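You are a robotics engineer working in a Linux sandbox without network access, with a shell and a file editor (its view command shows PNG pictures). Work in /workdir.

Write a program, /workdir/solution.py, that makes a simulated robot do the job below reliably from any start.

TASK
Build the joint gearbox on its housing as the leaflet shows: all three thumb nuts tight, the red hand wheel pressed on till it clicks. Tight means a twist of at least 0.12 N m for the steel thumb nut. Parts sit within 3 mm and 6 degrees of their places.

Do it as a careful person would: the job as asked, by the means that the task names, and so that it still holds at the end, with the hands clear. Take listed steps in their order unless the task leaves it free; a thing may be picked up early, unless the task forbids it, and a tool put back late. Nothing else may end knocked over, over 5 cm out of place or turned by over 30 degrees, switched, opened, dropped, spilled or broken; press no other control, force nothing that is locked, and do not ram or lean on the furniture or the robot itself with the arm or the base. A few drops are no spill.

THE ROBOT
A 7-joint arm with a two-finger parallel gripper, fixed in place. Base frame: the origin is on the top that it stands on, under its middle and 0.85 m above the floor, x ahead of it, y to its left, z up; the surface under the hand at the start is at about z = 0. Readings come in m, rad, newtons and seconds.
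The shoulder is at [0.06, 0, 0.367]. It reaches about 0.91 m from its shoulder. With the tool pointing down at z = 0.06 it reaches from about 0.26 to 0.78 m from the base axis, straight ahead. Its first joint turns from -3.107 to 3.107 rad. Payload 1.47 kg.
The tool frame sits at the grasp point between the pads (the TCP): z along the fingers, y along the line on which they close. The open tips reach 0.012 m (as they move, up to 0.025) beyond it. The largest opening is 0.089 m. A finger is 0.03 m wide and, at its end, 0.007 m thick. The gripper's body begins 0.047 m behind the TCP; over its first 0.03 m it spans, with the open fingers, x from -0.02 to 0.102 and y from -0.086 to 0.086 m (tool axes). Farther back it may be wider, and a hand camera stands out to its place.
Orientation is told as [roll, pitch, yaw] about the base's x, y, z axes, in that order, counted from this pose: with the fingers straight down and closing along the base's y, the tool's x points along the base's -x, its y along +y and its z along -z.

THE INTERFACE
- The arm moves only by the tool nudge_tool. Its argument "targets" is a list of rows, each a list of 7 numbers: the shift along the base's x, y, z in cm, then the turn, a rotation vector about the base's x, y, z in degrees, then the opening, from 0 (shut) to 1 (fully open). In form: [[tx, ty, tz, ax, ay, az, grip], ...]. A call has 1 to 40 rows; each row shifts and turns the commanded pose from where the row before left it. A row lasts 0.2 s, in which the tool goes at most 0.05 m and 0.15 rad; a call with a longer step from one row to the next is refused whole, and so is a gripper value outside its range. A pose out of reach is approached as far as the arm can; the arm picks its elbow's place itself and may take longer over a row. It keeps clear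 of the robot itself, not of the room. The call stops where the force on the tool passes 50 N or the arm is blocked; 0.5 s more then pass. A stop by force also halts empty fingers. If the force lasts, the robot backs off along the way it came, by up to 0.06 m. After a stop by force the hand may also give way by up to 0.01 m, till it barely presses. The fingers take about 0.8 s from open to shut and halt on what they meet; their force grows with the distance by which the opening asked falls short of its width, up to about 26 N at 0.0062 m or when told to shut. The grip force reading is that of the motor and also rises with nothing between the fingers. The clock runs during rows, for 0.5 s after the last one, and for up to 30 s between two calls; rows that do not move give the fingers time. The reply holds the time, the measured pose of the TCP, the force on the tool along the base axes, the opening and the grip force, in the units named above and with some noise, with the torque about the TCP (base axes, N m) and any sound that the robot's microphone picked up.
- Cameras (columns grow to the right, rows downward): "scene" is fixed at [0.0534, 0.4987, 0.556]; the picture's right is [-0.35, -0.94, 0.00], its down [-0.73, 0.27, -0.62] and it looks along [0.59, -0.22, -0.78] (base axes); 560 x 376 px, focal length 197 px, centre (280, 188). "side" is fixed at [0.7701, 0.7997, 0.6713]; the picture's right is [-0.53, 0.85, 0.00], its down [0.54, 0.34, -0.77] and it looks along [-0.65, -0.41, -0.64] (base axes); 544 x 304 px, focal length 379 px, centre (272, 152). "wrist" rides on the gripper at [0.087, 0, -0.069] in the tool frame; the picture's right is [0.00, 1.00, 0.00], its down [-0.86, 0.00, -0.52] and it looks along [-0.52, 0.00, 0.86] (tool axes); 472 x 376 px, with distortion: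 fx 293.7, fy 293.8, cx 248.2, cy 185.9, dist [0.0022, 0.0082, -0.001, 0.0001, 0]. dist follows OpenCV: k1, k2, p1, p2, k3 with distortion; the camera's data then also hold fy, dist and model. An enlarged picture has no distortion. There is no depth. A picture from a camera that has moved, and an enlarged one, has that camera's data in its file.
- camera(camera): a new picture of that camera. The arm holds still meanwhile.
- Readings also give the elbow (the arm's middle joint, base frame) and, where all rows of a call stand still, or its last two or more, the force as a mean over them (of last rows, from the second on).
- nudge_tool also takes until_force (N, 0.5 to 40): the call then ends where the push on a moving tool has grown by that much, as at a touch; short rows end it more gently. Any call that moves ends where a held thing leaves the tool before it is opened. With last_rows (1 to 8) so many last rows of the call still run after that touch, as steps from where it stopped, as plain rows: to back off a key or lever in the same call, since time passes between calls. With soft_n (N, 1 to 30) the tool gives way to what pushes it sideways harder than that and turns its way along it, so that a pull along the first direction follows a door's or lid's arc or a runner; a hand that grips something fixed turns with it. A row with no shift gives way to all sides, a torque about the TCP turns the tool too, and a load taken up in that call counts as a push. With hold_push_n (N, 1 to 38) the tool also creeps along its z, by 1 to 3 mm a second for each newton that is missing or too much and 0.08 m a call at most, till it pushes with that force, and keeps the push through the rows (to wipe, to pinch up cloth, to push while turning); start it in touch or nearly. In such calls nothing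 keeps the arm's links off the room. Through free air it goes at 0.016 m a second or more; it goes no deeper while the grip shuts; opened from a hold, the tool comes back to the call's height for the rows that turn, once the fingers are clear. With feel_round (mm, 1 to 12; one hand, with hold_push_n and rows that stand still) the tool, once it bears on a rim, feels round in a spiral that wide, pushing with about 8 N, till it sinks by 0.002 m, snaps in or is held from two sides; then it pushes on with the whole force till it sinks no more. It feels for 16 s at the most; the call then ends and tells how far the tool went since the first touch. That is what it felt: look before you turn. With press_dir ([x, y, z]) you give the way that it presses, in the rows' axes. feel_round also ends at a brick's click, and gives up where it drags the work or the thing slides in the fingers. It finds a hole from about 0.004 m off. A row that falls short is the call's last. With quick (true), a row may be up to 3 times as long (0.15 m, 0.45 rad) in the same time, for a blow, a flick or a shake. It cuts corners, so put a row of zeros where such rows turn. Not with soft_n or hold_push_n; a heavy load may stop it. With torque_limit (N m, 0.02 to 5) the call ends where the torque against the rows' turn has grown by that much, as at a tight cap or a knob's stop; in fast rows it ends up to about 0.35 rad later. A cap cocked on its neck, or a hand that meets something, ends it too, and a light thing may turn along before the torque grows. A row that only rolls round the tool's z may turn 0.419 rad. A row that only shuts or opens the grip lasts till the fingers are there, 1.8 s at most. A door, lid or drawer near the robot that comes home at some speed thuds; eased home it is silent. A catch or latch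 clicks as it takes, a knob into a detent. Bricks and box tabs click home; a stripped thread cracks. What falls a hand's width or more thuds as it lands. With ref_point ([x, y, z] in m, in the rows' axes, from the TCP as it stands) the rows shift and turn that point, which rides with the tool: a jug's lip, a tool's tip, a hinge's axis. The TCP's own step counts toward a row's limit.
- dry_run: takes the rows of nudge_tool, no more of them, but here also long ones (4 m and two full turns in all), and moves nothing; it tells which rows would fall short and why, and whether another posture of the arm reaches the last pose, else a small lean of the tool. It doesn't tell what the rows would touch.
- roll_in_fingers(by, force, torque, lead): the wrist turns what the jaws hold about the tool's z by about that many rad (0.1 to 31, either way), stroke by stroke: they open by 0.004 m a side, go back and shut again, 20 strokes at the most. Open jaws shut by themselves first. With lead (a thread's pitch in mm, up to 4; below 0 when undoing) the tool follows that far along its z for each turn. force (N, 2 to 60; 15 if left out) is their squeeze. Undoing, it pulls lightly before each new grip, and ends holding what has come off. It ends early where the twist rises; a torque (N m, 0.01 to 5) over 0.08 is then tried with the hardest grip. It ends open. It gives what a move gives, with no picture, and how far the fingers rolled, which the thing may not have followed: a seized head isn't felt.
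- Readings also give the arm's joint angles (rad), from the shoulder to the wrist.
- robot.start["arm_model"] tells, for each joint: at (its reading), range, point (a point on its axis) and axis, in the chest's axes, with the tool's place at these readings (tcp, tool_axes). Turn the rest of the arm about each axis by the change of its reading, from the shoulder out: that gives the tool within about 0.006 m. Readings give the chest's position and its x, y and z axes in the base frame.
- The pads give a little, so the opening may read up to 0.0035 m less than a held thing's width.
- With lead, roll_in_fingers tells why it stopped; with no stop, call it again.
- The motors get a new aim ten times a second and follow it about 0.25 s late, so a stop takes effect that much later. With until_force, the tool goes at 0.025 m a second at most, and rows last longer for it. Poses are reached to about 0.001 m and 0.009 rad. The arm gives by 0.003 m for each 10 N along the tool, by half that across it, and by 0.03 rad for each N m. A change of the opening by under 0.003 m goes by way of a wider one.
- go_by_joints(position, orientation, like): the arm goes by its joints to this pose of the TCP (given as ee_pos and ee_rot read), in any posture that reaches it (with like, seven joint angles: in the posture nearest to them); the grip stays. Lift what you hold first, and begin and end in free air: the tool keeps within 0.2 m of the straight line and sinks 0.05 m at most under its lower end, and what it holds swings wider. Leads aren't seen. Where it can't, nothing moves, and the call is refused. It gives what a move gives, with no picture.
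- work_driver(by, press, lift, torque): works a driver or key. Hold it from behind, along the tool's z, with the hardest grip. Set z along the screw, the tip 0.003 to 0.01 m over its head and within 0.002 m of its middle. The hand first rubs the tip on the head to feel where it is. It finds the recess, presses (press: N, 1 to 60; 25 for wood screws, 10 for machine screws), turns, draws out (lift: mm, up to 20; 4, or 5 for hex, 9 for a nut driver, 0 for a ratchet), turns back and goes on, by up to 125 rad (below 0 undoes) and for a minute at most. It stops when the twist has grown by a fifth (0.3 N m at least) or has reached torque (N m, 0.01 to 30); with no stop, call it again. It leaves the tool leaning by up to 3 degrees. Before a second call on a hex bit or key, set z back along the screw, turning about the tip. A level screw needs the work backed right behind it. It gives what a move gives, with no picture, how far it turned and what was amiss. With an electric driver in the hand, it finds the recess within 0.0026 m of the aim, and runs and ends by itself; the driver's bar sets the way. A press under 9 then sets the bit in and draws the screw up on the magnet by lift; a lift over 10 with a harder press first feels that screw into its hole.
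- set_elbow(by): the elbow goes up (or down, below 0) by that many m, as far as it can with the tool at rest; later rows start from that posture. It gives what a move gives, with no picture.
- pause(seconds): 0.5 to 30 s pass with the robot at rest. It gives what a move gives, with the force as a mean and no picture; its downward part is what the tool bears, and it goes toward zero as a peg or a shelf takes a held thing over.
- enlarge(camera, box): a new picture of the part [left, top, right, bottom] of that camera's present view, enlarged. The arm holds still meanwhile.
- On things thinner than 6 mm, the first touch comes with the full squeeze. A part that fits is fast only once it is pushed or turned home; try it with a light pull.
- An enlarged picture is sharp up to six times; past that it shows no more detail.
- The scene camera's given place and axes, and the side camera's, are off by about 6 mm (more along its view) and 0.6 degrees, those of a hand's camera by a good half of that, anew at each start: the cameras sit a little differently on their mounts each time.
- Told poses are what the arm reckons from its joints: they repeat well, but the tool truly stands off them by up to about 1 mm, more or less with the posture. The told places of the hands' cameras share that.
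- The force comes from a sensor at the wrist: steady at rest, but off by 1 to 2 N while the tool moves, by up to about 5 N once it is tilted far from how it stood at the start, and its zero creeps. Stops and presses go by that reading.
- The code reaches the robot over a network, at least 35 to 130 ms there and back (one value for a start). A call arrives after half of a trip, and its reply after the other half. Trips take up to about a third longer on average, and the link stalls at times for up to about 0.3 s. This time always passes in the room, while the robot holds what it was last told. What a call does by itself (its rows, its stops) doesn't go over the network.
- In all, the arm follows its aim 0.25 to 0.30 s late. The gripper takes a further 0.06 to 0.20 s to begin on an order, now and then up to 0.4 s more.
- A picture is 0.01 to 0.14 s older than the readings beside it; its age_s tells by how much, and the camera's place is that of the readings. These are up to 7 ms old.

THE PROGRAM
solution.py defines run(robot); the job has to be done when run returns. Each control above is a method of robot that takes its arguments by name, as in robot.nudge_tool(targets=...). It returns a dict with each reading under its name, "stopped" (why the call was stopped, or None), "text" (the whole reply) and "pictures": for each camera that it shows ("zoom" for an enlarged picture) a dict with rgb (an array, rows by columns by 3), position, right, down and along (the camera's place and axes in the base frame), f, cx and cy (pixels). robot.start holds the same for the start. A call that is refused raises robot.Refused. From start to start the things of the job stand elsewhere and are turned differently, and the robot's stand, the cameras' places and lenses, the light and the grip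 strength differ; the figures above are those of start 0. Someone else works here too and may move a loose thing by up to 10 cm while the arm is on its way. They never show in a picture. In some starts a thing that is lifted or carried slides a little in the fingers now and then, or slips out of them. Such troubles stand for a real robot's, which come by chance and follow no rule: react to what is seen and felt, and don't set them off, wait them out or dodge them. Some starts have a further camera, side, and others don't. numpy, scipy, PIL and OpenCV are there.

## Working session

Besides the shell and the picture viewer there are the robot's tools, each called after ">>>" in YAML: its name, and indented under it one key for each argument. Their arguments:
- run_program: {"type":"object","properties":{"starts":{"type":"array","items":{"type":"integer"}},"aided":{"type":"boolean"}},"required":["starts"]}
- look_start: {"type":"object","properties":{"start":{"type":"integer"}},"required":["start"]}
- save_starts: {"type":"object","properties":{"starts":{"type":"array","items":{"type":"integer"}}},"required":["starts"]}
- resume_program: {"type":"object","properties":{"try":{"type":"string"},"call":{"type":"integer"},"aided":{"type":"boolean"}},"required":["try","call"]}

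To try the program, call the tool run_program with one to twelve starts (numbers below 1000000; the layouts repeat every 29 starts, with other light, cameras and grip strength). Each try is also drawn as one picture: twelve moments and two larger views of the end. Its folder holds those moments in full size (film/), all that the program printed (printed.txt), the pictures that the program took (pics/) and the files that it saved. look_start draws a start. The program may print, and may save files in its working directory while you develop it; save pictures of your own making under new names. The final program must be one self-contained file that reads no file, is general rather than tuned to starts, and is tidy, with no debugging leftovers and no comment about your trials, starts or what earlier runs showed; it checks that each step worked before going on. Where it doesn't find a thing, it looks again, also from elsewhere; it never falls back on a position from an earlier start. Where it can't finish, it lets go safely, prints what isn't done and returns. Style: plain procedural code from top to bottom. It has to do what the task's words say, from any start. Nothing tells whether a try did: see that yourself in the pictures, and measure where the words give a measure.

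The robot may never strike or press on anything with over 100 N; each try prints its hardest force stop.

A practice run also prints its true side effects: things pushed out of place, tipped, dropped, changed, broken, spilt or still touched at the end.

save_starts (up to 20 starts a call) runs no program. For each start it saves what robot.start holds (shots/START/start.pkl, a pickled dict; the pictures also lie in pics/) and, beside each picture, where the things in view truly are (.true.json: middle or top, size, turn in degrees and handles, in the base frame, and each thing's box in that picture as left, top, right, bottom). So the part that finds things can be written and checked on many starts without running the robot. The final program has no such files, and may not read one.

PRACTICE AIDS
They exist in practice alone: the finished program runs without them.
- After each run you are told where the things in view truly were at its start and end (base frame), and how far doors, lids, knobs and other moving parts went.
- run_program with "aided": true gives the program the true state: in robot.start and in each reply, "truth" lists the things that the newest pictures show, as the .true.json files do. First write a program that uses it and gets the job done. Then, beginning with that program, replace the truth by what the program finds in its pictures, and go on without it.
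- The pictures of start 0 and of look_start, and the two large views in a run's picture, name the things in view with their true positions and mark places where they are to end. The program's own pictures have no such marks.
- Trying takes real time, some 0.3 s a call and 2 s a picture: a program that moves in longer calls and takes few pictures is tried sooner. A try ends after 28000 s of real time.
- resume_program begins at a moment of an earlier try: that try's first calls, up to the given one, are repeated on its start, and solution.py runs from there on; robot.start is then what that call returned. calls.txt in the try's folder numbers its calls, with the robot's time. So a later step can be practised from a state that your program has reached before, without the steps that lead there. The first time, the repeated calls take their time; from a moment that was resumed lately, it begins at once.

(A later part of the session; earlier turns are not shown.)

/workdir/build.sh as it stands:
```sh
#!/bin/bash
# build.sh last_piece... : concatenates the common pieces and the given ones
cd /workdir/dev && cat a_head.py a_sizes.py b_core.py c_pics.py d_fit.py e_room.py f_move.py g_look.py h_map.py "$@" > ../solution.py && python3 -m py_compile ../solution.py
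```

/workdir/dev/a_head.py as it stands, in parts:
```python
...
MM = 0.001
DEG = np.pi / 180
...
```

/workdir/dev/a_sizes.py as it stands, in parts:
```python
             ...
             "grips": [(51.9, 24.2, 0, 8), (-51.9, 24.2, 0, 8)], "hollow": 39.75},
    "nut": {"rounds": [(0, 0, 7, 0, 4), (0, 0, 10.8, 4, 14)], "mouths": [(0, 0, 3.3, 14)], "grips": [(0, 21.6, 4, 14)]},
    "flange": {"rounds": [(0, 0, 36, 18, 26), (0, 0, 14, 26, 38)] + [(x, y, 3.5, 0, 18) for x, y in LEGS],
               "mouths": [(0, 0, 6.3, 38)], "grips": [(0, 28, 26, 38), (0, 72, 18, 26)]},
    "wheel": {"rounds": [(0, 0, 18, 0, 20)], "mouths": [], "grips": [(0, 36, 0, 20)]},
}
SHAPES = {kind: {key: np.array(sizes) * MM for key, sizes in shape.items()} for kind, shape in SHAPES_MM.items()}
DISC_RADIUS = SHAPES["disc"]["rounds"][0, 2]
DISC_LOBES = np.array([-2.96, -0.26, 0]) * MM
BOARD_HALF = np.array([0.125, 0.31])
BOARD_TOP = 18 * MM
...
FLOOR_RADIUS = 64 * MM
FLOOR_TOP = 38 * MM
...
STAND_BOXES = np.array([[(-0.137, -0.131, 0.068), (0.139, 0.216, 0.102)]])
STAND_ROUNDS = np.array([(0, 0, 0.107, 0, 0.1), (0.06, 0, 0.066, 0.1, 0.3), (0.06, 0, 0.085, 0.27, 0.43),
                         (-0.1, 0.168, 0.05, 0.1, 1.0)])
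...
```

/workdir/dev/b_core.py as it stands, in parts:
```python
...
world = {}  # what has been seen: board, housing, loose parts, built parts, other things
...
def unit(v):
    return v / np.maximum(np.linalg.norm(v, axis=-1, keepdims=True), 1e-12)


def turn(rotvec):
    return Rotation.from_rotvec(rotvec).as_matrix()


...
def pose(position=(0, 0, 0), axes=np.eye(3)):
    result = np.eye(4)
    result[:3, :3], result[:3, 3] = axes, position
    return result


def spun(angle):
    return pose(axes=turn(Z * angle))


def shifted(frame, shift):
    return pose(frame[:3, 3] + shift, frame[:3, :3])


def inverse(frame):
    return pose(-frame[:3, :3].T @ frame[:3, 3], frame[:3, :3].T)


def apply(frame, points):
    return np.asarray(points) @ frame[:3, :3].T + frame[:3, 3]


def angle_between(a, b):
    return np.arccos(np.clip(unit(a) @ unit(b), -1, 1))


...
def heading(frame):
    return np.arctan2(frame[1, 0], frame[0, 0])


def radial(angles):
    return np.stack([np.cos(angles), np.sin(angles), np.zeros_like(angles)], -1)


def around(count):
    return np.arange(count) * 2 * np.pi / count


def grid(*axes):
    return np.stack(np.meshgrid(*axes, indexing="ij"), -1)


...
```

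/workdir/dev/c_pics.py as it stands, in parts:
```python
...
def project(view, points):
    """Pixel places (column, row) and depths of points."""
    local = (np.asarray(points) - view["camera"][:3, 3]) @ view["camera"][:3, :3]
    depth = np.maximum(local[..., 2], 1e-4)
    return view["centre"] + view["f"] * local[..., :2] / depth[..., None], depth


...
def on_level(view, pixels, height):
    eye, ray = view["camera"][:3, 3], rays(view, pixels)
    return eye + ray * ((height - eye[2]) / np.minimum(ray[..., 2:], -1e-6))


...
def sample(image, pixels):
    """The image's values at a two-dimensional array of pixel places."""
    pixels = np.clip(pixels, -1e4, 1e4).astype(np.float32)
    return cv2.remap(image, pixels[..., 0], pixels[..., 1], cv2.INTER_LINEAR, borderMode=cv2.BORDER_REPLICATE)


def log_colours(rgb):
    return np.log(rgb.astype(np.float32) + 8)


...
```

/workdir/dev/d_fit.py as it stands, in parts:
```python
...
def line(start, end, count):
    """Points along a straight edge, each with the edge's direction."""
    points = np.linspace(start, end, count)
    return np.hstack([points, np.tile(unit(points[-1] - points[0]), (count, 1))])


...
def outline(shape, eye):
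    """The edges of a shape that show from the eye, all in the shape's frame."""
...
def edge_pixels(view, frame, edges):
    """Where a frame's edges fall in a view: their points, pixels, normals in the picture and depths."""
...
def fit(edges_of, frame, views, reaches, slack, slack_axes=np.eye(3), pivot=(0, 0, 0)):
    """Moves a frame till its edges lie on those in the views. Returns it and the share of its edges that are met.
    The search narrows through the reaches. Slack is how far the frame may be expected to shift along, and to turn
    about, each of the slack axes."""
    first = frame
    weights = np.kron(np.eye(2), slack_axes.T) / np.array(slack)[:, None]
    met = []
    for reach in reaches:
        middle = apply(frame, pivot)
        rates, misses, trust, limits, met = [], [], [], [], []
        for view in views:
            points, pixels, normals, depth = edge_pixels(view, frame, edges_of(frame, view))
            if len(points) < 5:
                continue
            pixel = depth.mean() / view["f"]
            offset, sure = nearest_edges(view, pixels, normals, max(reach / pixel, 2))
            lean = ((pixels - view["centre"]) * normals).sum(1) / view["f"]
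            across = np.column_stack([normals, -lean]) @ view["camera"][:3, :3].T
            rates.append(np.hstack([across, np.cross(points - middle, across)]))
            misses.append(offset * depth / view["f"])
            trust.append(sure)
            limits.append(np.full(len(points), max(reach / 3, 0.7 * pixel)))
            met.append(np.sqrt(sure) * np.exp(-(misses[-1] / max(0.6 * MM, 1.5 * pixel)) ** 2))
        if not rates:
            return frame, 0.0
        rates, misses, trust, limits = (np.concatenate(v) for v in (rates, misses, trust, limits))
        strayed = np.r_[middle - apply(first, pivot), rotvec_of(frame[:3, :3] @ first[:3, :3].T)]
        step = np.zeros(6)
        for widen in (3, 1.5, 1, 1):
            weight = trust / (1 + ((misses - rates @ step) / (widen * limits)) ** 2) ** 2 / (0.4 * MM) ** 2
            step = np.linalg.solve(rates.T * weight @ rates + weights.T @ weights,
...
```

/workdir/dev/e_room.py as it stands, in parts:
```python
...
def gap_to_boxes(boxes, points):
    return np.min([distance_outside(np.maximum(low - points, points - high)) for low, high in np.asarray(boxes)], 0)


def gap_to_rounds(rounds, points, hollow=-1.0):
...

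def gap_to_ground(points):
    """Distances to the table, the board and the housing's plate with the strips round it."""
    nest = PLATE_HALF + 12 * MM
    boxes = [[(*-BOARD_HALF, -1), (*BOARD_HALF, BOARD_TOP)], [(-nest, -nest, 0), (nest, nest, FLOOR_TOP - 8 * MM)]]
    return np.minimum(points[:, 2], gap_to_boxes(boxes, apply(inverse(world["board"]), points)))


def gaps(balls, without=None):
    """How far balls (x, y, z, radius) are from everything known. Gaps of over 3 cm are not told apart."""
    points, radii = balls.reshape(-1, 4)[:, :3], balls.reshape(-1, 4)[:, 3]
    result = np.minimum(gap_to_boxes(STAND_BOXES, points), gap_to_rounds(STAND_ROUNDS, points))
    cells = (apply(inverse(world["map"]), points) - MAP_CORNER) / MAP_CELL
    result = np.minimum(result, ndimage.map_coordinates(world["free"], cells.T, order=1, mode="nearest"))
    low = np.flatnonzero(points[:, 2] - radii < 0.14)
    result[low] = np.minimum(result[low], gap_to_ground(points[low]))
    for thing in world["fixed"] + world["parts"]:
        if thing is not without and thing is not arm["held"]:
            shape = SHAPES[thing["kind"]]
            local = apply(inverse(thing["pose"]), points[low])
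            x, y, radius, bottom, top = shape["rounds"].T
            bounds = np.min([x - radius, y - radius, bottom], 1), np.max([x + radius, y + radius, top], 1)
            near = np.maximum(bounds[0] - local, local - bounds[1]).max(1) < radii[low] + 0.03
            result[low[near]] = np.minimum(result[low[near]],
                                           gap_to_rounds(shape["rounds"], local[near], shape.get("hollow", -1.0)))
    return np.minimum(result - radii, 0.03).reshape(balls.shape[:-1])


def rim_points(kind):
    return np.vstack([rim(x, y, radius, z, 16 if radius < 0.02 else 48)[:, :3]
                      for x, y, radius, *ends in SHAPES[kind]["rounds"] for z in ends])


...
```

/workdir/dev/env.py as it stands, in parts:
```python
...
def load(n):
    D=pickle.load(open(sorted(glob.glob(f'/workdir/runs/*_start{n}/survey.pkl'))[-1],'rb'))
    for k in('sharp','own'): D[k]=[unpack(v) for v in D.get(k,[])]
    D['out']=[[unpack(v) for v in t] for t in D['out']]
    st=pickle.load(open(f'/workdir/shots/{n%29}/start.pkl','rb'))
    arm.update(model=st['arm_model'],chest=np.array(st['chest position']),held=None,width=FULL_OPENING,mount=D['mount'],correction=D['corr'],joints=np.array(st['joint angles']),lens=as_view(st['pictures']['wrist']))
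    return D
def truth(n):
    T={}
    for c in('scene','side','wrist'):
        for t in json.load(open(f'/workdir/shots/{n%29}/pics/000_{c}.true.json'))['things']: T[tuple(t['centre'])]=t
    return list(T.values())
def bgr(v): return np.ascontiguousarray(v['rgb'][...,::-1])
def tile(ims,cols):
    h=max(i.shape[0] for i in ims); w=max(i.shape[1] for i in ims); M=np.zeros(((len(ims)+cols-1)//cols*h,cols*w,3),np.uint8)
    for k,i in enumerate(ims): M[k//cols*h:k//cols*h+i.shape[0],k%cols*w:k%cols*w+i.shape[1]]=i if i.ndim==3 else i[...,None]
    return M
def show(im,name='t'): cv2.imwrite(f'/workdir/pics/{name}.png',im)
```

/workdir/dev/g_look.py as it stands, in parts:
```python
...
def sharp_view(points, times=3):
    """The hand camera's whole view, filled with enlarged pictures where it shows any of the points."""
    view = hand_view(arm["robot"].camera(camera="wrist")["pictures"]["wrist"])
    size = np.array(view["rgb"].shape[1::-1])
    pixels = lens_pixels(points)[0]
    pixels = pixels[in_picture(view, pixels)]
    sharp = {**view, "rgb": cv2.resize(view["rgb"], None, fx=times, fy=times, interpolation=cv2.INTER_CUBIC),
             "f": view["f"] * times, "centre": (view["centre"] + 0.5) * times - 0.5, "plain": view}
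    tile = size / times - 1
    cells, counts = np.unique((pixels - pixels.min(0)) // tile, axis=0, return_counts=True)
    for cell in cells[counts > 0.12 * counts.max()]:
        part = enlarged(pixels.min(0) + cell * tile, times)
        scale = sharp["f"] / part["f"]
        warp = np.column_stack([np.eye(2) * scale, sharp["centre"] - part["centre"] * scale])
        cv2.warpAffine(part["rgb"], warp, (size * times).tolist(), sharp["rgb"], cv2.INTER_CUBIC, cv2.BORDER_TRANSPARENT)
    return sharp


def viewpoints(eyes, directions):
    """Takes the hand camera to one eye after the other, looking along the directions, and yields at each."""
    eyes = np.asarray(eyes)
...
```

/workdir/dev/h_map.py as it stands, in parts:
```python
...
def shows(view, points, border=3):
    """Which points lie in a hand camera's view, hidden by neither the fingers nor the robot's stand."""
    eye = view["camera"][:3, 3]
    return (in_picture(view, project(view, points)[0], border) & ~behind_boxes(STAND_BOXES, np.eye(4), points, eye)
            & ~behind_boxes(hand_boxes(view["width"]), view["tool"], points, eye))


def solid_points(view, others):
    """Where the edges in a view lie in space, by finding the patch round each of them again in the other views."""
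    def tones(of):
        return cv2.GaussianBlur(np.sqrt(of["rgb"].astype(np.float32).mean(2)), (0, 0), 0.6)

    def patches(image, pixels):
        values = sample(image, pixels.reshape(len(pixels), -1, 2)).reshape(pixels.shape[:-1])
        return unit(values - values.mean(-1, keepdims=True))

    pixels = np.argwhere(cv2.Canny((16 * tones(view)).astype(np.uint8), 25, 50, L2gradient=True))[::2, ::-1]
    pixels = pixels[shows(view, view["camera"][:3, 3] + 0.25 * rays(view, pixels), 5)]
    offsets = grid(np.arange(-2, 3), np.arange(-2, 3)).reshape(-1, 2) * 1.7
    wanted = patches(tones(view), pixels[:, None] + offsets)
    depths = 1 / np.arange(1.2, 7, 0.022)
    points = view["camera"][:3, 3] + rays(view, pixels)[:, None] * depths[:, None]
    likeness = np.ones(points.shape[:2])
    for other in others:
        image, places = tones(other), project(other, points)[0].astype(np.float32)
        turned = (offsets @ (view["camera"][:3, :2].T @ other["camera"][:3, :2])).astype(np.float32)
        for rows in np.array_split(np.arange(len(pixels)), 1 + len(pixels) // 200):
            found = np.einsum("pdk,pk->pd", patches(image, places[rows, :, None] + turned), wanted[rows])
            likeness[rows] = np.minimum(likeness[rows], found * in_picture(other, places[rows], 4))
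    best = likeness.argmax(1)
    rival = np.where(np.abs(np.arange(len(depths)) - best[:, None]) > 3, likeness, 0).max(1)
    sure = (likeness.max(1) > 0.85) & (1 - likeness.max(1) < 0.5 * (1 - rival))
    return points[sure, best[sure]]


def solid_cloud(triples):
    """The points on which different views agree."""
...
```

View /workdir/pics/t.png

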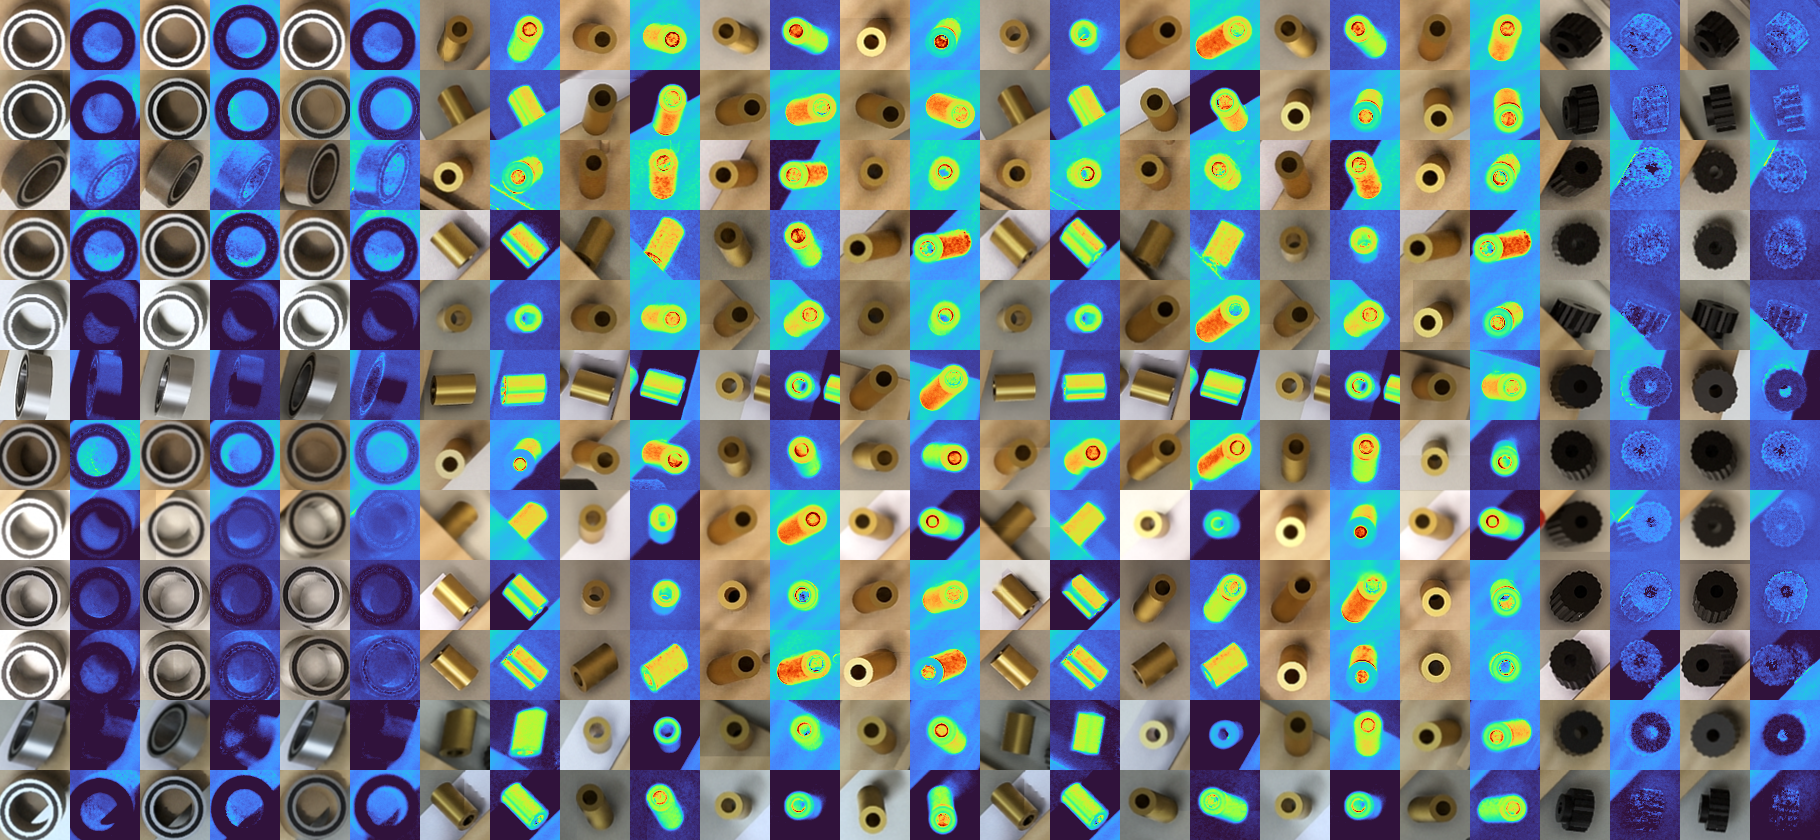

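```bash
cd /workdir && python3 - <<'E'
s=open('dev/g_look.py').read()
old=s[s.index("        scale = sharp[\"f\"] / part[\"f\"]"):s.index("    return sharp\n")]
new='''        scale = sharp["f"] / part["f"]
        warp = np.column_stack([np.eye(2) * scale, sharp["centre"] - part["centre"] * scale])
        below = cv2.warpAffine(sharp["rgb"], warp, part["rgb"].shape[1::-1], None, cv2.WARP_INVERSE_MAP,
                               cv2.BORDER_REPLICATE)
        exposure = cv2.blur(below + 1.0, (61, 61)) / cv2.blur(part["rgb"] + 1.0, (61, 61))
        cv2.warpAffine(np.minimum(part["rgb"] * exposure, 255).astype(np.uint8), warp, (size * times).tolist(),
                       sharp["rgb"], cv2.INTER_CUBIC, cv2.BORDER_TRANSPARENT)
'''
s=s.replace(old,new)
open('dev/g_look.py','w').write(s)
s=open('dev/a_sizes.py').read()
s=s.replace("DISC_RADIUS =",'''COUNTS = {"disc": 1, "flange": 1, "ring": 1, "wheel": 1, "shaft": 1, "roller": 9, "nut": 3, "bearing": 1}
REPEATS = {"shaft": 360 * DEG, "disc": 90 * DEG, "ring": 40 * DEG, "flange": 90 * DEG}  # the others are round
TWO_FACED = ("bearing", "roller")
FLAT = ("disc", "flange", "ring")
DISC_RADIUS =''',1)
open('dev/a_sizes.py','w').write(s)
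E
cat > dev/i_find.py <<'E'


# ---------------------------------------------------------------- finding the parts

def height_of(kind):
    return SHAPES[kind]["rounds"][:, 4].max()


def radius_of(kind):
    return SHAPES[kind]["rounds"][:, 2].max()


def middle_of(part):
    return apply(part["pose"], Z * height_of(part["kind"]) / 2)


def edges_for(kind):
    """The function that tells which edges of a kind of thing show in a view."""
    def edges_of(frame, view):
        edges = outline(SHAPES[kind], apply(inverse(frame), view["camera"][:3, 3]))
        return edges[shows(view, apply(frame, edges[:, :3]))]
    return edges_of


def cut_out(view, point, span):
    pixel, depth = project(view, point)
    half = span / 2 * view["f"] / depth
    (left, top), (right, bottom) = np.maximum([pixel - half, pixel + half], 0).astype(int)
    return {"rgb": view["rgb"][top:bottom, left:right], "centre": view["centre"] - [left, top],
            **{key: view[key] for key in ("camera", "f", "tool", "width")}}


def colour_match(view, kind):
    """For each pixel, how much it looks like a kind of part (0 to 1)."""
    colours = cv2.GaussianBlur(log_colours(view["rgb"]), (0, 0), 0.6)
    red, yellow = np.moveaxis(-np.diff(colours - world["wood"]) + WOOD_TINT, 2, 0).astype(np.float32)
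    light = colours.mean(2)
    if kind in ("shaft", "wheel"):
        terms = [(red - 0.55) / 0.3]
    elif kind == "disc":
        terms = [(-0.2 - red - yellow) / 0.3]
    elif kind == "flange":
        terms = [(yellow - 2 * np.abs(red) - 0.2) / 0.3]
    elif kind == "roller":
        terms = [(yellow - 0.4) / 0.2, (0.7 - red) / 0.2]
    elif kind == "ring":
        terms = [(0.35 - np.abs(red) - np.abs(yellow)) / 0.15, (light - 4.2) / 0.4]
    elif kind == "nut":
        size = int(0.03 * view["f"] / view["camera"][2, 3]) | 1
        lit = cv2.morphologyEx(light, cv2.MORPH_CLOSE, np.ones((size, size), np.uint8))
        terms = [(lit - light - 0.3) / 0.5, (0.75 - np.abs(red) - np.abs(yellow)) / 0.2]
    else:
        terms = [np.abs(light - cv2.GaussianBlur(light, (0, 0), 2)) / 0.2,
                 (0.65 - cv2.dilate(np.abs(red) + np.abs(yellow), np.ones((3, 3)))) / 0.2]
    return np.clip(np.min(terms, 0), 0, 1)


def likely_places(kind, views, places, seen):
    """The places of a grid where all views show a blob of a part's colour and size, the likeliest first."""
    votes = np.zeros(seen.shape[1:])
    for view, visible in zip(views, seen):
        match = colour_match(view, kind)
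        spread = 0.6 * radius_of(kind) * view["f"] / view["camera"][2, 3]
        away = np.linalg.norm(grid(*[np.arange(-int(3 * spread), int(3 * spread) + 1)] * 2), axis=-1) / spread
        blob = np.abs(away - 1.35) < 0.3 if kind == "ring" else np.exp(-away ** 2 / 2)
        blobs = cv2.filter2D(match, -1, blob / blob.sum() - (away < 3) / (away < 3).sum())
        votes += visible * sample(blobs, project(view, places.reshape(len(places), -1, 3))[0]).reshape(votes.shape)
    votes *= (seen.sum(0) >= 2) / (seen.sum(0) + 0.5)
    peaks = (votes == ndimage.maximum_filter(votes, (5, 5, 9))) & (votes > 0.04)
    return places[peaks][np.argsort(-votes[peaks])]


def edge_field(view):
    """The directions of a view's edges, as vectors of twice their angle, smeared over a few pixels."""
    down, right = np.gradient(np.sqrt(cv2.GaussianBlur(view["rgb"].astype(np.float32), (0, 0), 0.8) + 4), axis=(0, 1))
    field = np.stack([(right ** 2 - down ** 2).sum(2), (2 * right * down).sum(2)], -1)
    return cv2.GaussianBlur(field / ((right ** 2 + down ** 2).sum(2, keepdims=True) + 0.15), (0, 0), 1.8)


def rough_poses(kind, place, views):
    """The few poses of a part near a place that suit the views' edges best."""
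    most = 30 if kind in FLAT else 90 if kind in TWO_FACED else 180
    shifts = grid(*[np.arange(-3, 4)] * 3).reshape(-1, 3) * [1.6, 1.6, 3.5] * MM * (2 if kind in FLAT + ("shaft",) else 1)
    fields, edges_of, ranked = [edge_field(view) for view in views], edges_for(kind), []
    for tilt in np.arange(0, most + 1, 15 if kind in FLAT else 22.5) * DEG:
        for side in radial(around(1 + int(17 * np.sin(tilt)))):
            frame = pose(place, turn(side * tilt)) @ pose(-Z * height_of(kind) / 2)
            scores, count = np.zeros(len(shifts)), 1
            for view, field in zip(views, fields):
                _, pixels, normals, _ = edge_pixels(view, frame, edges_of(frame, view))
                if len(pixels):
                    moved = project(view, place + shifts)[0] - project(view, place)[0]
                    doubled = np.column_stack([normals[:, 0] ** 2 - normals[:, 1] ** 2, 2 * normals.prod(1)])
                    scores += (sample(field, pixels + moved[:, None]) * doubled).sum((1, 2))
                    count += len(pixels)
            ranked.append((scores.max() / count + (tilt == 0), shifted(frame, shifts[scores.argmax()])))
    return [frame for _, frame in sorted(ranked, key=lambda entry: -entry[0])[:4]]


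def best_spin(kind, frame, views, slack):
    """Fits a part at several turns about its axis and keeps the best."""
    spins = np.arange(8) * REPEATS[kind] / 8 if kind in REPEATS else [0]
    return max((fit(edges_for(kind), frame @ spun(spin), views, np.array([2.5, 1.5, 1, 0.7]) * MM, slack,
                    frame[:3, :3], Z * height_of(kind) / 2) for spin in spins), key=lambda entry: entry[1])


def level_under(point):
    return BOARD_TOP * (np.abs(apply(inverse(world["board"]), point)[..., :2]) < BOARD_HALF).all(-1)


def identify(kind, place, views):
    """The pose of a part near a place and how well it fits; a part that all but stands level is taken to do so."""
    views = [view for view in views if shows(view, place[None], 12)[0]]
    views = [cut_out(view, place, 2.4 * radius_of(kind) + height_of(kind) + 0.02) for view in views]
    if len(views) < 2:
        return np.eye(4), 0.0
    slack, half = [0.01] * 3 + [0.5] * 3, Z * height_of(kind) / 2
    fits = [fit(edges_for(kind), frame, views, np.array([4, 2.5, 1.5, 1]) * MM, slack, pivot=half)
            for frame in rough_poses(kind, place, views)]
    frame, score = best_spin(kind, max(fits, key=lambda entry: entry[1] + 0.03 * entry[0][2, 2])[0], views, slack)
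    if kind in TWO_FACED and frame[2, 2] < 0:
        frame = frame @ pose(2 * half, turn(X * np.pi))
    return frame, score


def spot_parts(views, places, wanted):
    """Adds to the known parts those that the views show among a grid of places, up to the wanted counts."""
    plain = [view["plain"] for view in views]
    seen = np.array([shows(view, places[:, :, 3].reshape(-1, 3)).reshape(*places.shape[:2], 1) for view in plain])
    seen = seen & (np.abs(apply(inverse(world["board"]), places)[..., :2]).max(-1) > FLOOR_RADIUS)
    for kind, count in wanted.items():
        found = []
        spots = likely_places(kind, plain, places, seen) if count else np.zeros((0, 3))
        for part in world["parts"]:
            spots = spots[gap_to_part(part, spots) > 3 * MM]
        for place in spots[:count + (8 if kind == "bearing" else 1 if kind in FLAT else 4)]:
            frame, score = identify(kind, place, views)
            found.append({"kind": kind, "pose": frame, "score": score, "place": place, "rank": len(found)})
        world.setdefault("tried", []).extend(found)
        for part in sorted(found, key=lambda entry: -entry["score"]):
            apart = all(gap_to_part(other, middle_of(part)[None])[0] > 3 * MM for other in world["parts"])
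            if count and apart and part["score"] > 0.4:
                world["parts"].append(part)
                count -= 1
E
python3 - <<'E'
s=open('/workdir/dev/e_room.py').read()
s=s.replace('''def gap_to_ground(points):''','''def gap_to_part(part, points):
    shape = SHAPES[part["kind"]]
    return gap_to_rounds(shape["rounds"], apply(inverse(part["pose"]), points), shape.get("hollow", -1.0))


def gap_to_ground(points):''')
old=s[s.index('            shape = SHAPES[thing["kind"]]'):s.index("    return np.minimum(result - radii")]
new='''            local = apply(inverse(thing["pose"]), points[low])
            x, y, radius, bottom, top = SHAPES[thing["kind"]]["rounds"].T
            bounds = np.min([x - radius, y - radius, bottom], 1), np.max([x + radius, y + radius, top], 1)
            near = low[np.maximum(bounds[0] - local, local - bounds[1]).max(1) < radii[low] + 0.03]
            result[near] = np.minimum(result[near], gap_to_part(thing, points[near]))
'''
s=s.replace(old,new)
open('/workdir/dev/e_room.py','w').write(s)
E
cat >> dev/i_find.py <<'E'


def fit_board(views):
    """Sets the exact poses of the board and of the housing, whose x points to the stud on the plate's axis."""
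    corners = np.column_stack([np.array([(1, 1), (-1, 1), (-1, -1), (1, -1)]) * BOARD_HALF, [BOARD_TOP] * 4])
    sides = np.vstack([line(a, b, 60) for a, b in zip(corners, np.roll(corners, 1, 0))])
    board = fit(lambda frame, view: sides[shows(view, apply(frame, sides[:, :3]))], world["board"],
                [view["plain"] for view in views], np.array([25, 18, 12, 8, 5, 3, 2]) * MM,
                [0.03, 0.03, 1e-6, 1e-6, 1e-6, 0.1])[0]
    middle = apply(board, Z * FLOOR_TOP)
    views = [cut_out(view, middle, 0.2) for view in views if shows(view, middle[None], 40)[0]]
    fits = [fit(edges_for("housing"), board @ pose(Z * FLOOR_TOP) @ spun(quarter), views,
                np.array([4, 2, 1, 1]) * MM, [5 * MM, 5 * MM, 1e-6, 1e-6, 1e-6, 1e-3]) for quarter in around(4)]
    best = int(np.argmax([score for _, score in fits]))
    world["board"], world["housing"] = board @ spun(around(4)[best]), fits[best][0]
    world["fixed"] = [{"kind": "housing", "pose": world["housing"]}, {"kind": "pegs", "pose": world["board"]}]
    return [score for _, score in fits]
E
sed -i 's/^BOARD_TOP = .*/BOARD_TOP = 18 * MM\nWOOD_TINT = np.array([0.17, 0.30])  # logarithms of red over green and of green over blue/' dev/a_sizes.py
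sed -i 's/h_map.py "/h_map.py i_find.py "/' build.sh && ./build.sh x_survey.py
cat >> dev/env.py <<'E'
def draw(v,kind,frame,sc=2,col=(0,255,0)):
    im=cv2.resize(bgr(v),None,fx=sc,fy=sc,interpolation=cv2.INTER_CUBIC)
    for p in (edge_pixels(v,frame,edges_for(kind)(frame,v))[1]+.5)*sc-.5: cv2.circle(im,(int(p[0]*8),int(p[1]*8)),4,col,-1,cv2.LINE_AA,3)
    return im
KEY={'shaft':'shaft','bearing':'bearing','roller':'roller','disc':'disc','ring':'cover ring','flange':'flange','nut':'nut','wheel':'wheel'}
def match(p,T):
    c=[(np.linalg.norm(middle_of(p)-t['centre'])*1e3,t['tilt'],t['yaw']) for t in T if KEY[p['kind']] in t['name']]
    return min(c) if c and min(c)[0]<15 else None
def prep(n):
    D=load(n); B=D['board']; world.clear(); world.update(board=B,map=B,fixed=[],parts=[]); D['hs']=fit_board(D['sharp']); B=world['board']
    P=apply(B,grid(np.linspace(-.11,.11,20),np.linspace(-.3,.3,50),[0.018])[:,:,0])
    world['wood']=np.median(np.vstack([(lambda c:c-c.mean(1,keepdims=True))(sample(log_colours(v['plain']['rgb']),project(v['plain'],P)[0]).reshape(-1,3)[shows(v['plain'],P.reshape(-1,3))]) for v in D['sharp']]),0)
    return D
E
cat > /tmp/t7.py <<'E'
exec(open('/workdir/dev/env.py').read())
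for n in map(int,sys.argv[1:]):
    t=time.time(); D=prep(n); B=world['board']; T=truth(n)
    places=apply(B,grid(np.arange(-.22,.22,.003),np.arange(-.40,.40,.003),np.arange(.005,.051,.005)))
    spot_parts(D['sharp'],places,COUNTS)
    print(n,'%.0fs'%(time.time()-t),np.round(D['hs'],2),B[:2,3],round(heading(B)/DEG,1),(world['housing']-B)[:2,3]*1e3,-np.diff(world['wood']))
    for k in COUNTS:
        s=''
        for p in world['tried']:
            if p['kind']==k:
                m=match(p,T); acc=any(p is q for q in world['parts']); tl=angle_between(p['pose'][:3,2],Z)/DEG
                if acc and m and m[0]<3 and min(abs(tl-m[1]),abs(180-tl-m[1]) if k in TWO_FACED else 99)<6: s+=' %.2f'%p['score']
                elif acc: s+=' [%.2f t%.0f z%.0f %s]'%(p['score'],tl,middle_of(p)[2]*1e3,'e%.1f t%d'%m[:2] if m else '?')
                else: s+=' (%.2f%s)'%(p['score'],' TRUE' if m else '')
        print('  ',k,s,end=';')
    print()
    pickle.dump(dict(world),open(f'/tmp/world{n}.pkl','wb'))
E
export OMP_NUM_THREADS=1 OPENBLAS_NUM_THREADS=1; (python3 /tmp/t7.py 0 1 3 > /tmp/o1 2>&1 &  python3 /tmp/t7.py 4 7 8 > /tmp/o2 2>&1; wait; cat /tmp/o1 /tmp/o2)
```

```text
0 43s [0.74 0.32 0.26 0.32] [0.265 0.409] -0.0 [0.118 0.132] [0.177 0.277]
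   disc  0.88;   flange  0.86 (0.35);   ring  0.89 (0.09);   wheel  (0.48) (0.34) (0.24) (0.46) [0.60 t67 z63 ?];   shaft  (0.42) 0.79 (0.44) (0.33) (0.35);   roller  0.82 0.80 0.84 0.84 0.85 0.81 0.84 (0.57) 0.76 0.86 (0.56) (0.49) (0.49);   nut  0.79 [0.75 t2 z23 ?] 0.77 (0.42) (0.44) (0.37) (0.46);   bearing  (0.45) (0.44) (0.49) (0.46) (0.36) (0.34) 0.88 (0.48) (0.67);
1 40s [0.7  0.29 0.23 0.29] [0.268 0.31 ] -0.2 [-0.341  0.303] [0.125 0.266]
   disc  0.81;   flange  0.86 (0.29);   ring  0.87 (0.07);   wheel  [0.50 t20 z2 ?] (0.28) (0.39);   shaft  [0.74 t1 z26 e3.3 t0] (0.43) (0.74 TRUE) (0.25) (0.38);   roller  0.84 0.77 0.80 [0.76 t0 z28 e3.1 t0] [0.78 t1 z10 e3.2 t0] [0.74 t1 z29 e3.2 t0] [0.71 t1 z10 e3.1 t0] [0.74 t1 z28 e3.4 t0] (0.58 TRUE) (0.54) [0.58 t73 z62 ?] (0.57) (0.49);   nut  [0.69 t1 z24 ?] [0.73 t0 z25 e3.1 t0] [0.56 t35 z5 e8.5 t90] (0.36) (0.47) (0.51) (0.55);   bearing  (0.32) (0.46) (0.52) (0.45) [0.76 t1 z23 e3.0 t0] (0.31) (0.47) (0.36) (0.35);
3 42s [0.72 0.31 0.25 0.3 ] [0.264 0.41 ] 0.2 [0.092 0.095] [0.19  0.304]
   disc  0.87;   flange  0.89 (0.89 TRUE);   ring  0.84 (0.09);   wheel  [0.55 t22 z1 ?] (0.32) (0.39) (0.48);   shaft  [0.79 t0 z43 e5.1 t0] (0.30) (0.50) (0.54);   roller  0.87 0.83 0.86 (0.66) [0.91 t0 z8 e3.2 t0] 0.83 0.86 0.85 0.87 0.85 (0.58) (0.59) (0.61);   nut  0.77 0.73 [0.78 t2 z23 ?] (0.49) (0.43) (0.38) (0.55);   bearing  0.76 (0.53) (0.42) (0.39) (0.52) (0.56) (0.49) (0.37) (0.42);
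4 42s [0.69 0.31 0.25 0.29] [0.264 0.309] -0.0 [0.035 0.558] [0.138 0.264]
   disc  0.82;   flange  0.87 (0.36);   ring  0.90 (0.09);   wheel  [0.48 t18 z22 ?] (0.35) (0.30) (0.37) (0.48);   shaft  (0.38) (0.35) [0.44 t102 z5 e10.3 t94] (0.31) (0.38);   roller  0.71 0.76 0.80 0.73 [0.69 t82 z6 e2.0 t90] [0.60 t71 z8 e2.0 t90] 0.70 0.69 0.70 (0.53) (0.57) (0.53) (0.53);   nut  0.66 0.70 [0.63 t3 z25 ?] (0.42) (0.42) (0.42) (0.40);   bearing  (0.38) (0.38) (0.40) (0.41) 0.86 (0.46) (0.44) (0.39) (0.37);
7 40s [0.76 0.33 0.26 0.32] [0.266 0.358] 0.1 [-0.127  0.165] [0.136 0.262]
   disc  (0.91 TRUE) 0.91;   flange  0.88 (0.36);   ring  0.95 (0.10);   wheel  [0.62 t19 z2 ?] (0.35) (0.30) (0.48);   shaft  (0.42) [0.49 t85 z7 e9.2 t96] (0.39) (0.43 TRUE) (0.27);   roller  0.82 0.84 0.91 0.84 0.86 0.89 0.86 (0.60) (0.60) 0.87 (0.59) 0.84 (0.50);   nut  0.79 [0.83 t1 z23 ?] [0.54 t3 z6 e4.9 t57] (0.39) (0.44) (0.33) (0.38);   bearing  (0.44) (0.45) (0.35) (0.46) (0.46) (0.40) [0.61 t20 z3 e3.1 t0] (0.35) (0.29);
8 43s [0.76 0.32 0.25 0.31] [0.265 0.409] 0.1 [0.215 0.19 ] [0.126 0.238]
   disc  0.86 (0.81 TRUE);   flange  0.91 (0.40);   ring  0.96 (0.21);   wheel  (0.48) (0.30) (0.26) [0.51 t2 z45 ?];   shaft  (0.41) (0.78 TRUE) [0.78 t1 z26 e3.9 t0] (0.32) (0.28);   roller  0.89 (0.61) 0.79 0.90 0.76 0.80 0.89 [0.66 t82 z4 e3.6 t90] 0.89 0.81 (0.55) (0.61) (0.51);   nut  0.81 [0.55 t25 z4 ?] 0.78 (0.36) (0.37) (0.49) (0.43);   bearing  (0.34) 0.81 (0.34) (0.39) (0.44) (0.44) (0.48) (0.59) (0.53);
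```

```bash
cd /workdir && cat > /tmp/t8.py <<'E'
exec(open('/workdir/dev/env.py').read())
ims=[]
for a in sys.argv[1:]:
    n,k,i=a.split(':'); n=int(n); D=load(n); W=pickle.load(open(f'/tmp/world{n}.pkl','rb')); world.update(W)
    p=sorted([p for p in W['parts'] if p['kind']==k],key=lambda p:p['score'])[int(i)]; c=middle_of(p)
    V=[cut_out(v,c,2.4*radius_of(k)+height_of(k)*.6+.012) for v in D['sharp'] if shows(v,c[None],12)[0]]
    print(a,len(V),p['score'],(p['place']-c)*1e3 if 'place' in p else '')
    V=[V[j] for j in np.linspace(0,len(V)-1,4).astype(int)]
    ims+=[draw(v,k,p['pose'],220/max(v['rgb'].shape)) for v in V]
show(tile(ims,8))
E
python3 /tmp/t8.py 1:wheel:0 4:wheel:0 4:shaft:0 7:shaft:0 1:nut:0 7:nut:0 4:roller:0 7:bearing:0
```

```text
1:wheel:0 5 0.5043625598740913 [ 4.207  0.576 12.818]
4:wheel:0 7 0.48374707286300206 [-0.125  0.118  2.52 ]
4:shaft:0 7 0.43504182679425496 [ 6.902 -1.734  0.243]
7:shaft:0 6 0.49406164826796106 [10.304  2.87  -1.583]
1:nut:0 5 0.5597064500910934 [-0.376 -3.101  4.817]
7:nut:0 4 0.5382050063147903 [ 1.856  1.654 -1.143]
4:roller:0 6 0.603467891106832 [ 0.859  1.501 -2.763]
7:bearing:0 3 0.609760828936826 [-0.915  0.159 11.956]
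```

View /workdir/pics/t.png

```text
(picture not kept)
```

```bash
cd /workdir && python3 - <<'E'
s=open('dev/i_find.py').read()
old=s[s.index("def rough_poses("):s.index("def best_spin(")]
new='''def silhouette(view, kind, frame):
    mask = np.zeros(view["rgb"].shape[:2], np.float32)
    for x, y, radius, *ends in SHAPES[kind]["rounds"]:
        rims = np.vstack([radius * radial(around(20)) + [x, y, z] for z in ends])
        cv2.fillConvexPoly(mask, cv2.convexHull((16 * project(view, apply(frame, rims))[0]).astype(np.int32)), 1, shift=4)
    return mask


def colour_overlap(kind, frame, views):
    """How well a part's silhouettes and the patches of its colour cover each other (0 to 1)."""
    shares = []
    for view in views:
        mask = silhouette(view, kind, frame)
        near = view["match"] * cv2.dilate(mask, np.ones((15, 15)))
        shares.append((near * mask).sum() / (np.maximum(near, mask).sum() + 1))
    return float(np.mean(shares))


def rough_poses(kind, place, views):
    """The upright pose of a part near a place and the few others that suit the views best."""
    most = 30 if kind in FLAT else 90 if kind in TWO_FACED else 180
    steps = np.arange(-5, 6) * (2.2 if kind in FLAT + ("shaft",) else 1.3) * MM
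    sight = np.mean([unit(view["camera"][:3, 3] - place) for view in views], 0)
    fields, edges_of, rims, ranked = [edge_field(view) for view in views], edges_for(kind), rim_points(kind), []
    for tilt in np.arange(0, most + 1, 15 if kind in FLAT else 22.5) * DEG:
        for side in radial(around(1 + int(19 * np.sin(tilt)))):
            frame = pose(place, turn(side * tilt)) @ pose(-Z * height_of(kind) / 2)
            lowest = apply(frame, rims)[:, 2].min()
            shifts = grid(steps, steps, np.array([0, BOARD_TOP, max(lowest, 0)]) - lowest).reshape(-1, 3)
            shifts = shifts @ [X, Y, sight / sight[2]]
            edges, colour, count = np.zeros(len(shifts)), np.zeros(len(shifts)), 1
            for view, field in zip(views, fields):
                _, pixels, normals, _ = edge_pixels(view, frame, edges_of(frame, view))
                moved = project(view, place + shifts)[0] - project(view, place)[0]
                if len(pixels):
                    doubled = np.column_stack([normals[:, 0] ** 2 - normals[:, 1] ** 2, 2 * normals.prod(1)])
                    edges += (sample(field, pixels + moved[:, None]) * doubled).sum((1, 2))
                    count += len(pixels)
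                if kind not in GREY:
                    mask = silhouette(view, kind, frame)
                    shared = cv2.matchTemplate(np.pad(view["match"], 40), mask, cv2.TM_CCORR)
                    colour += 2 * sample(shared, moved[None] + 40)[0] / (mask.sum() + view["match"].sum() + 1)
            scores = edges / count + colour / len(views)
            ranked.append((scores.max() + 9 * (tilt == 0), shifted(frame, shifts[scores.argmax()])))
    return [frame for _, frame in sorted(ranked, key=lambda entry: -entry[0])[:5]]


'''
s=s.replace(old,new)
old=s[s.index("    slack, half = [0.01]"):s.index("    if kind in TWO_FACED and")]
new='''    for view in views:
        view["match"] = colour_match(view, kind)

    def rated(frame, score):
        sunk = max(0, -apply(frame, rim_points(kind))[:, 2].min() - 2.5 * MM)
        return frame, (score if kind in GREY else (score + colour_overlap(kind, frame, views)) / 2) - 30 * sunk

    slack, half = [0.01] * 3 + [0.5] * 3, Z * height_of(kind) / 2
    fits = [rated(*fit(edges_for(kind), frame, views, np.array([2.5, 2, 1.5, 1]) * MM, slack, pivot=half))
            for frame in rough_poses(kind, place, views)]
    frame = max(fits, key=lambda entry: entry[1] + 0.02 * entry[0][2, 2])[0]
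    frame, score = rated(*best_spin(kind, frame, views, slack))
'''
s=s.replace(old,new)
s=s.replace('''        for part in world["parts"]:
            spots =''','''        spots = spots[[all(view_count) for view_count in [[True]] * len(spots)]] if False else spots
        for part in world["parts"]:
            spots =''').replace('''        spots = spots[[all(view_count) for view_count in [[True]] * len(spots)]] if False else spots
''','''        spots = spots[world["tall"].query(spots[:, :2])[0] > 7 * MM]
''')
s=s.replace('''            apart = all(''','''            apart = middle_of(part)[2] < 0.055 and all(''')
s=s.replace("    return np.clip(np.min(terms, 0), 0, 1)","    return np.clip(np.min(terms, 0), 0, 1).astype(np.float32)")
open('dev/i_find.py','w').write(s)
s=open('dev/a_sizes.py').read()
s=s.replace('FLAT = (','GREY = ("bearing", "ring")\nFLAT = (')
s=s.replace('"wheel": {"rounds": [(0, 0, 18, 0, 20)], "mouths": [], "grips": [(0, 36, 0, 20)]}','"wheel": {"rounds": [(0, 0, 16, 0, 20)], "mouths": [(0, 0, 6.2, 0)], "grips": [(0, 32, 0, 20)]}')
s=s.replace('"mouths": [(0, 0, 3.3, 14)], "grips"','"mouths": [(0, 0, 3.3, 0), (0, 0, 3.3, 14)],\n            "grips"')
open('dev/a_sizes.py','w').write(s)
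s=open('dev/h_map.py').read()
s=s.replace('''    offsets = grid(np.arange(-2, 3)''','''    pixels = pixels[level_under(on_level(view, pixels, 0.03)) == 0]
    if not len(pixels):
        return np.zeros((0, 3))
    offsets = grid(np.arange(-2, 3)''')
s=s.replace("np.arange(1.2, 7, 0.022)","np.arange(1.4, 6, 0.024)")
open('dev/h_map.py','w').write(s)
E
./build.sh x_survey.py
cat >> dev/env.py <<'E'
def cloud(n,D):
    f=f'/workdir/dev/cache/cloud{n}.npy'
    if not os.path.exists(f):
        t=time.time(); P=[v['plain'] for v in D['sharp']]; np.save(f,solid_cloud([P[k:k+3] for k in (0,2,4)]+D['out'])); print('cloud',time.time()-t)
    C=np.load(f); C=C[np.minimum(gap_to_boxes(STAND_BOXES,C),gap_to_rounds(STAND_ROUNDS,C))>0.015]
    world['tall']=cKDTree(C[(C[:,2]>0.065)&(level_under(C)==0),:2]); return C
E
mkdir -p dev/cache; sed -i 's/T=truth(n)$/T=truth(n); cloud(n,D); t=time.time()/' /tmp/t7.py
export OMP_NUM_THREADS=1 OPENBLAS_NUM_THREADS=1; (python3 /tmp/t7.py 0 1 3 > /tmp/o1 2>&1 &  python3 /tmp/t7.py 4 7 8 > /tmp/o2 2>&1; wait; cat /tmp/o1 /tmp/o2)
```

```text
cloud 19.911789178848267
0 51s [0.74 0.32 0.26 0.32] [0.265 0.409] -0.0 [0.118 0.132] [0.177 0.277]
   disc  0.80;   flange  0.91 (0.23);   ring  0.89 (0.09);   wheel  [0.81 t38 z17 ?] (0.39) (0.35);   shaft  [0.47 t21 z49 ?] (0.35) (0.40);   roller  0.79 0.77 0.81 0.86 0.84 0.84 0.82 0.66 0.86 (0.61) (0.58) (0.43) (0.51);   nut  0.76 [0.74 t2 z23 ?] [0.64 t27 z11 e3.4 t90] (0.51) (0.52) (0.50) (0.48);   bearing  (0.46) (0.40) (0.46) (0.51) (0.39) (0.34) 0.88 (0.40) (0.39);
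cloud 17.944389581680298
1 54s [0.7  0.29 0.23 0.29] [0.268 0.31 ] -0.2 [-0.341  0.303] [0.125 0.266]
   disc  0.81;   flange  0.89 (0.21);   ring  0.87 (0.07);   wheel  [0.79 t3 z9 ?] (0.40) (0.42) (0.18);   shaft  (0.80 TRUE) (0.54) [0.80 t1 z26 e3.3 t0] (0.37 TRUE) (0.36);   roller  0.76 0.79 0.79 [0.77 t0 z28 e3.1 t0] [0.75 t1 z10 e3.2 t0] [0.80 t1 z29 e3.2 t0] [0.69 t1 z10 e3.1 t0] [0.79 t1 z28 e3.4 t0] [0.67 t81 z7 e1.7 t90] (0.58) (0.55) (0.43) (0.48);   nut  [0.71 t1 z24 ?] [0.73 t0 z25 e3.1 t0] [0.66 t22 z8 e5.9 t90] (0.47) (0.56) (0.43) (0.41);   bearing  (0.46) (0.49) 0.83 (0.34) (0.40) (0.37) (0.48) (0.23) (0.55);
cloud 19.21639370918274
3 62s [0.72 0.31 0.25 0.3 ] [0.264 0.41 ] 0.2 [0.092 0.095] [0.19  0.304]
   disc  0.80;   flange  (0.93 TRUE) 0.93;   ring  0.84 (0.10);   wheel  [0.79 t3 z9 ?] (0.46) (0.41) (0.31);   shaft  [0.84 t0 z43 e5.1 t0] (0.47) (0.55) (0.27);   roller  0.84 0.78 0.82 (0.82 TRUE) 0.82 0.86 0.86 0.84 0.80 (0.59) (0.60) [0.82 t0 z8 e3.1 t0] (0.45);   nut  0.83 0.77 [0.75 t2 z23 ?] (0.50) (0.48) (0.52) (0.49);   bearing  0.76 (0.53) (0.37) (0.38) (0.49) (0.34) (0.44) (0.52) (0.47);
cloud 20.898241758346558
4 61s [0.69 0.31 0.25 0.29] [0.264 0.309] -0.0 [0.035 0.558] [0.138 0.264]
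   disc  0.76;   flange  0.90 (0.21);   ring  0.90 (0.08);   wheel  [0.73 t3 z27 ?] (0.43) (0.37) (0.41) (0.35);   shaft  (0.53 TRUE) (0.33) [0.59 t89 z13 e4.5 t94] (0.41) (0.50);   roller  0.72 0.80 0.79 0.77 [0.74 t82 z6 e1.9 t90] 0.68 0.72 0.72 0.73 (0.56) (0.59) (0.46) (0.40);   nut  0.75 0.70 [0.66 t3 z26 ?] (0.51) (0.49) (0.52) (0.49);   bearing  (0.37) (0.49) (0.45) (0.42) 0.86 (0.48) (0.40) (0.40) (0.46);
cloud 17.18156623840332
7 61s [0.76 0.33 0.26 0.32] [0.266 0.358] 0.1 [-0.127  0.165] [0.136 0.262]
   disc  0.82 (0.82 TRUE);   flange  0.92 (0.25);   ring  0.95 (0.09);   wheel  [0.80 t3 z8 ?] (0.43) (0.44) (0.35) (0.37);   shaft  (0.42) (0.54 TRUE) (0.36) [0.84 t96 z7 e5.6 t96] (0.43);   roller  0.82 0.82 0.84 0.85 0.86 0.89 0.79 0.87 (0.60) 0.73 (0.53) (0.46) (0.45);   nut  0.83 [0.84 t1 z23 ?] [0.62 t3 z6 e4.9 t57] (0.50) (0.49) (0.52) (0.50);   bearing  (0.37) (0.46) (0.33) (0.44) (0.33) [0.63 t11 z9 e3.5 t0] (0.35) (0.32) (0.45);
cloud 18.785059928894043
8 60s [0.76 0.32 0.25 0.31] [0.265 0.409] 0.1 [0.215 0.19 ] [0.126 0.238]
   disc  0.81 (0.74 TRUE);   flange  0.94 (0.26);   ring  0.96 (0.25);   wheel  (0.43) [0.67 t5 z28 ?] (0.39) (0.37);   shaft  (0.52) [0.81 t1 z26 e3.9 t0] (0.67 TRUE) (0.35) (0.39);   roller  0.82 0.70 0.82 0.72 0.78 0.83 0.70 0.88 0.81 (0.56) (0.57) (0.48) (0.49);   nut  0.78 [0.65 t23 z7 ?] 0.79 (0.47) (0.50) (0.49) (0.54);   bearing  0.81 (0.50) (0.44) (0.41) (0.45) (0.40) (0.46) (0.37) (0.40);
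```

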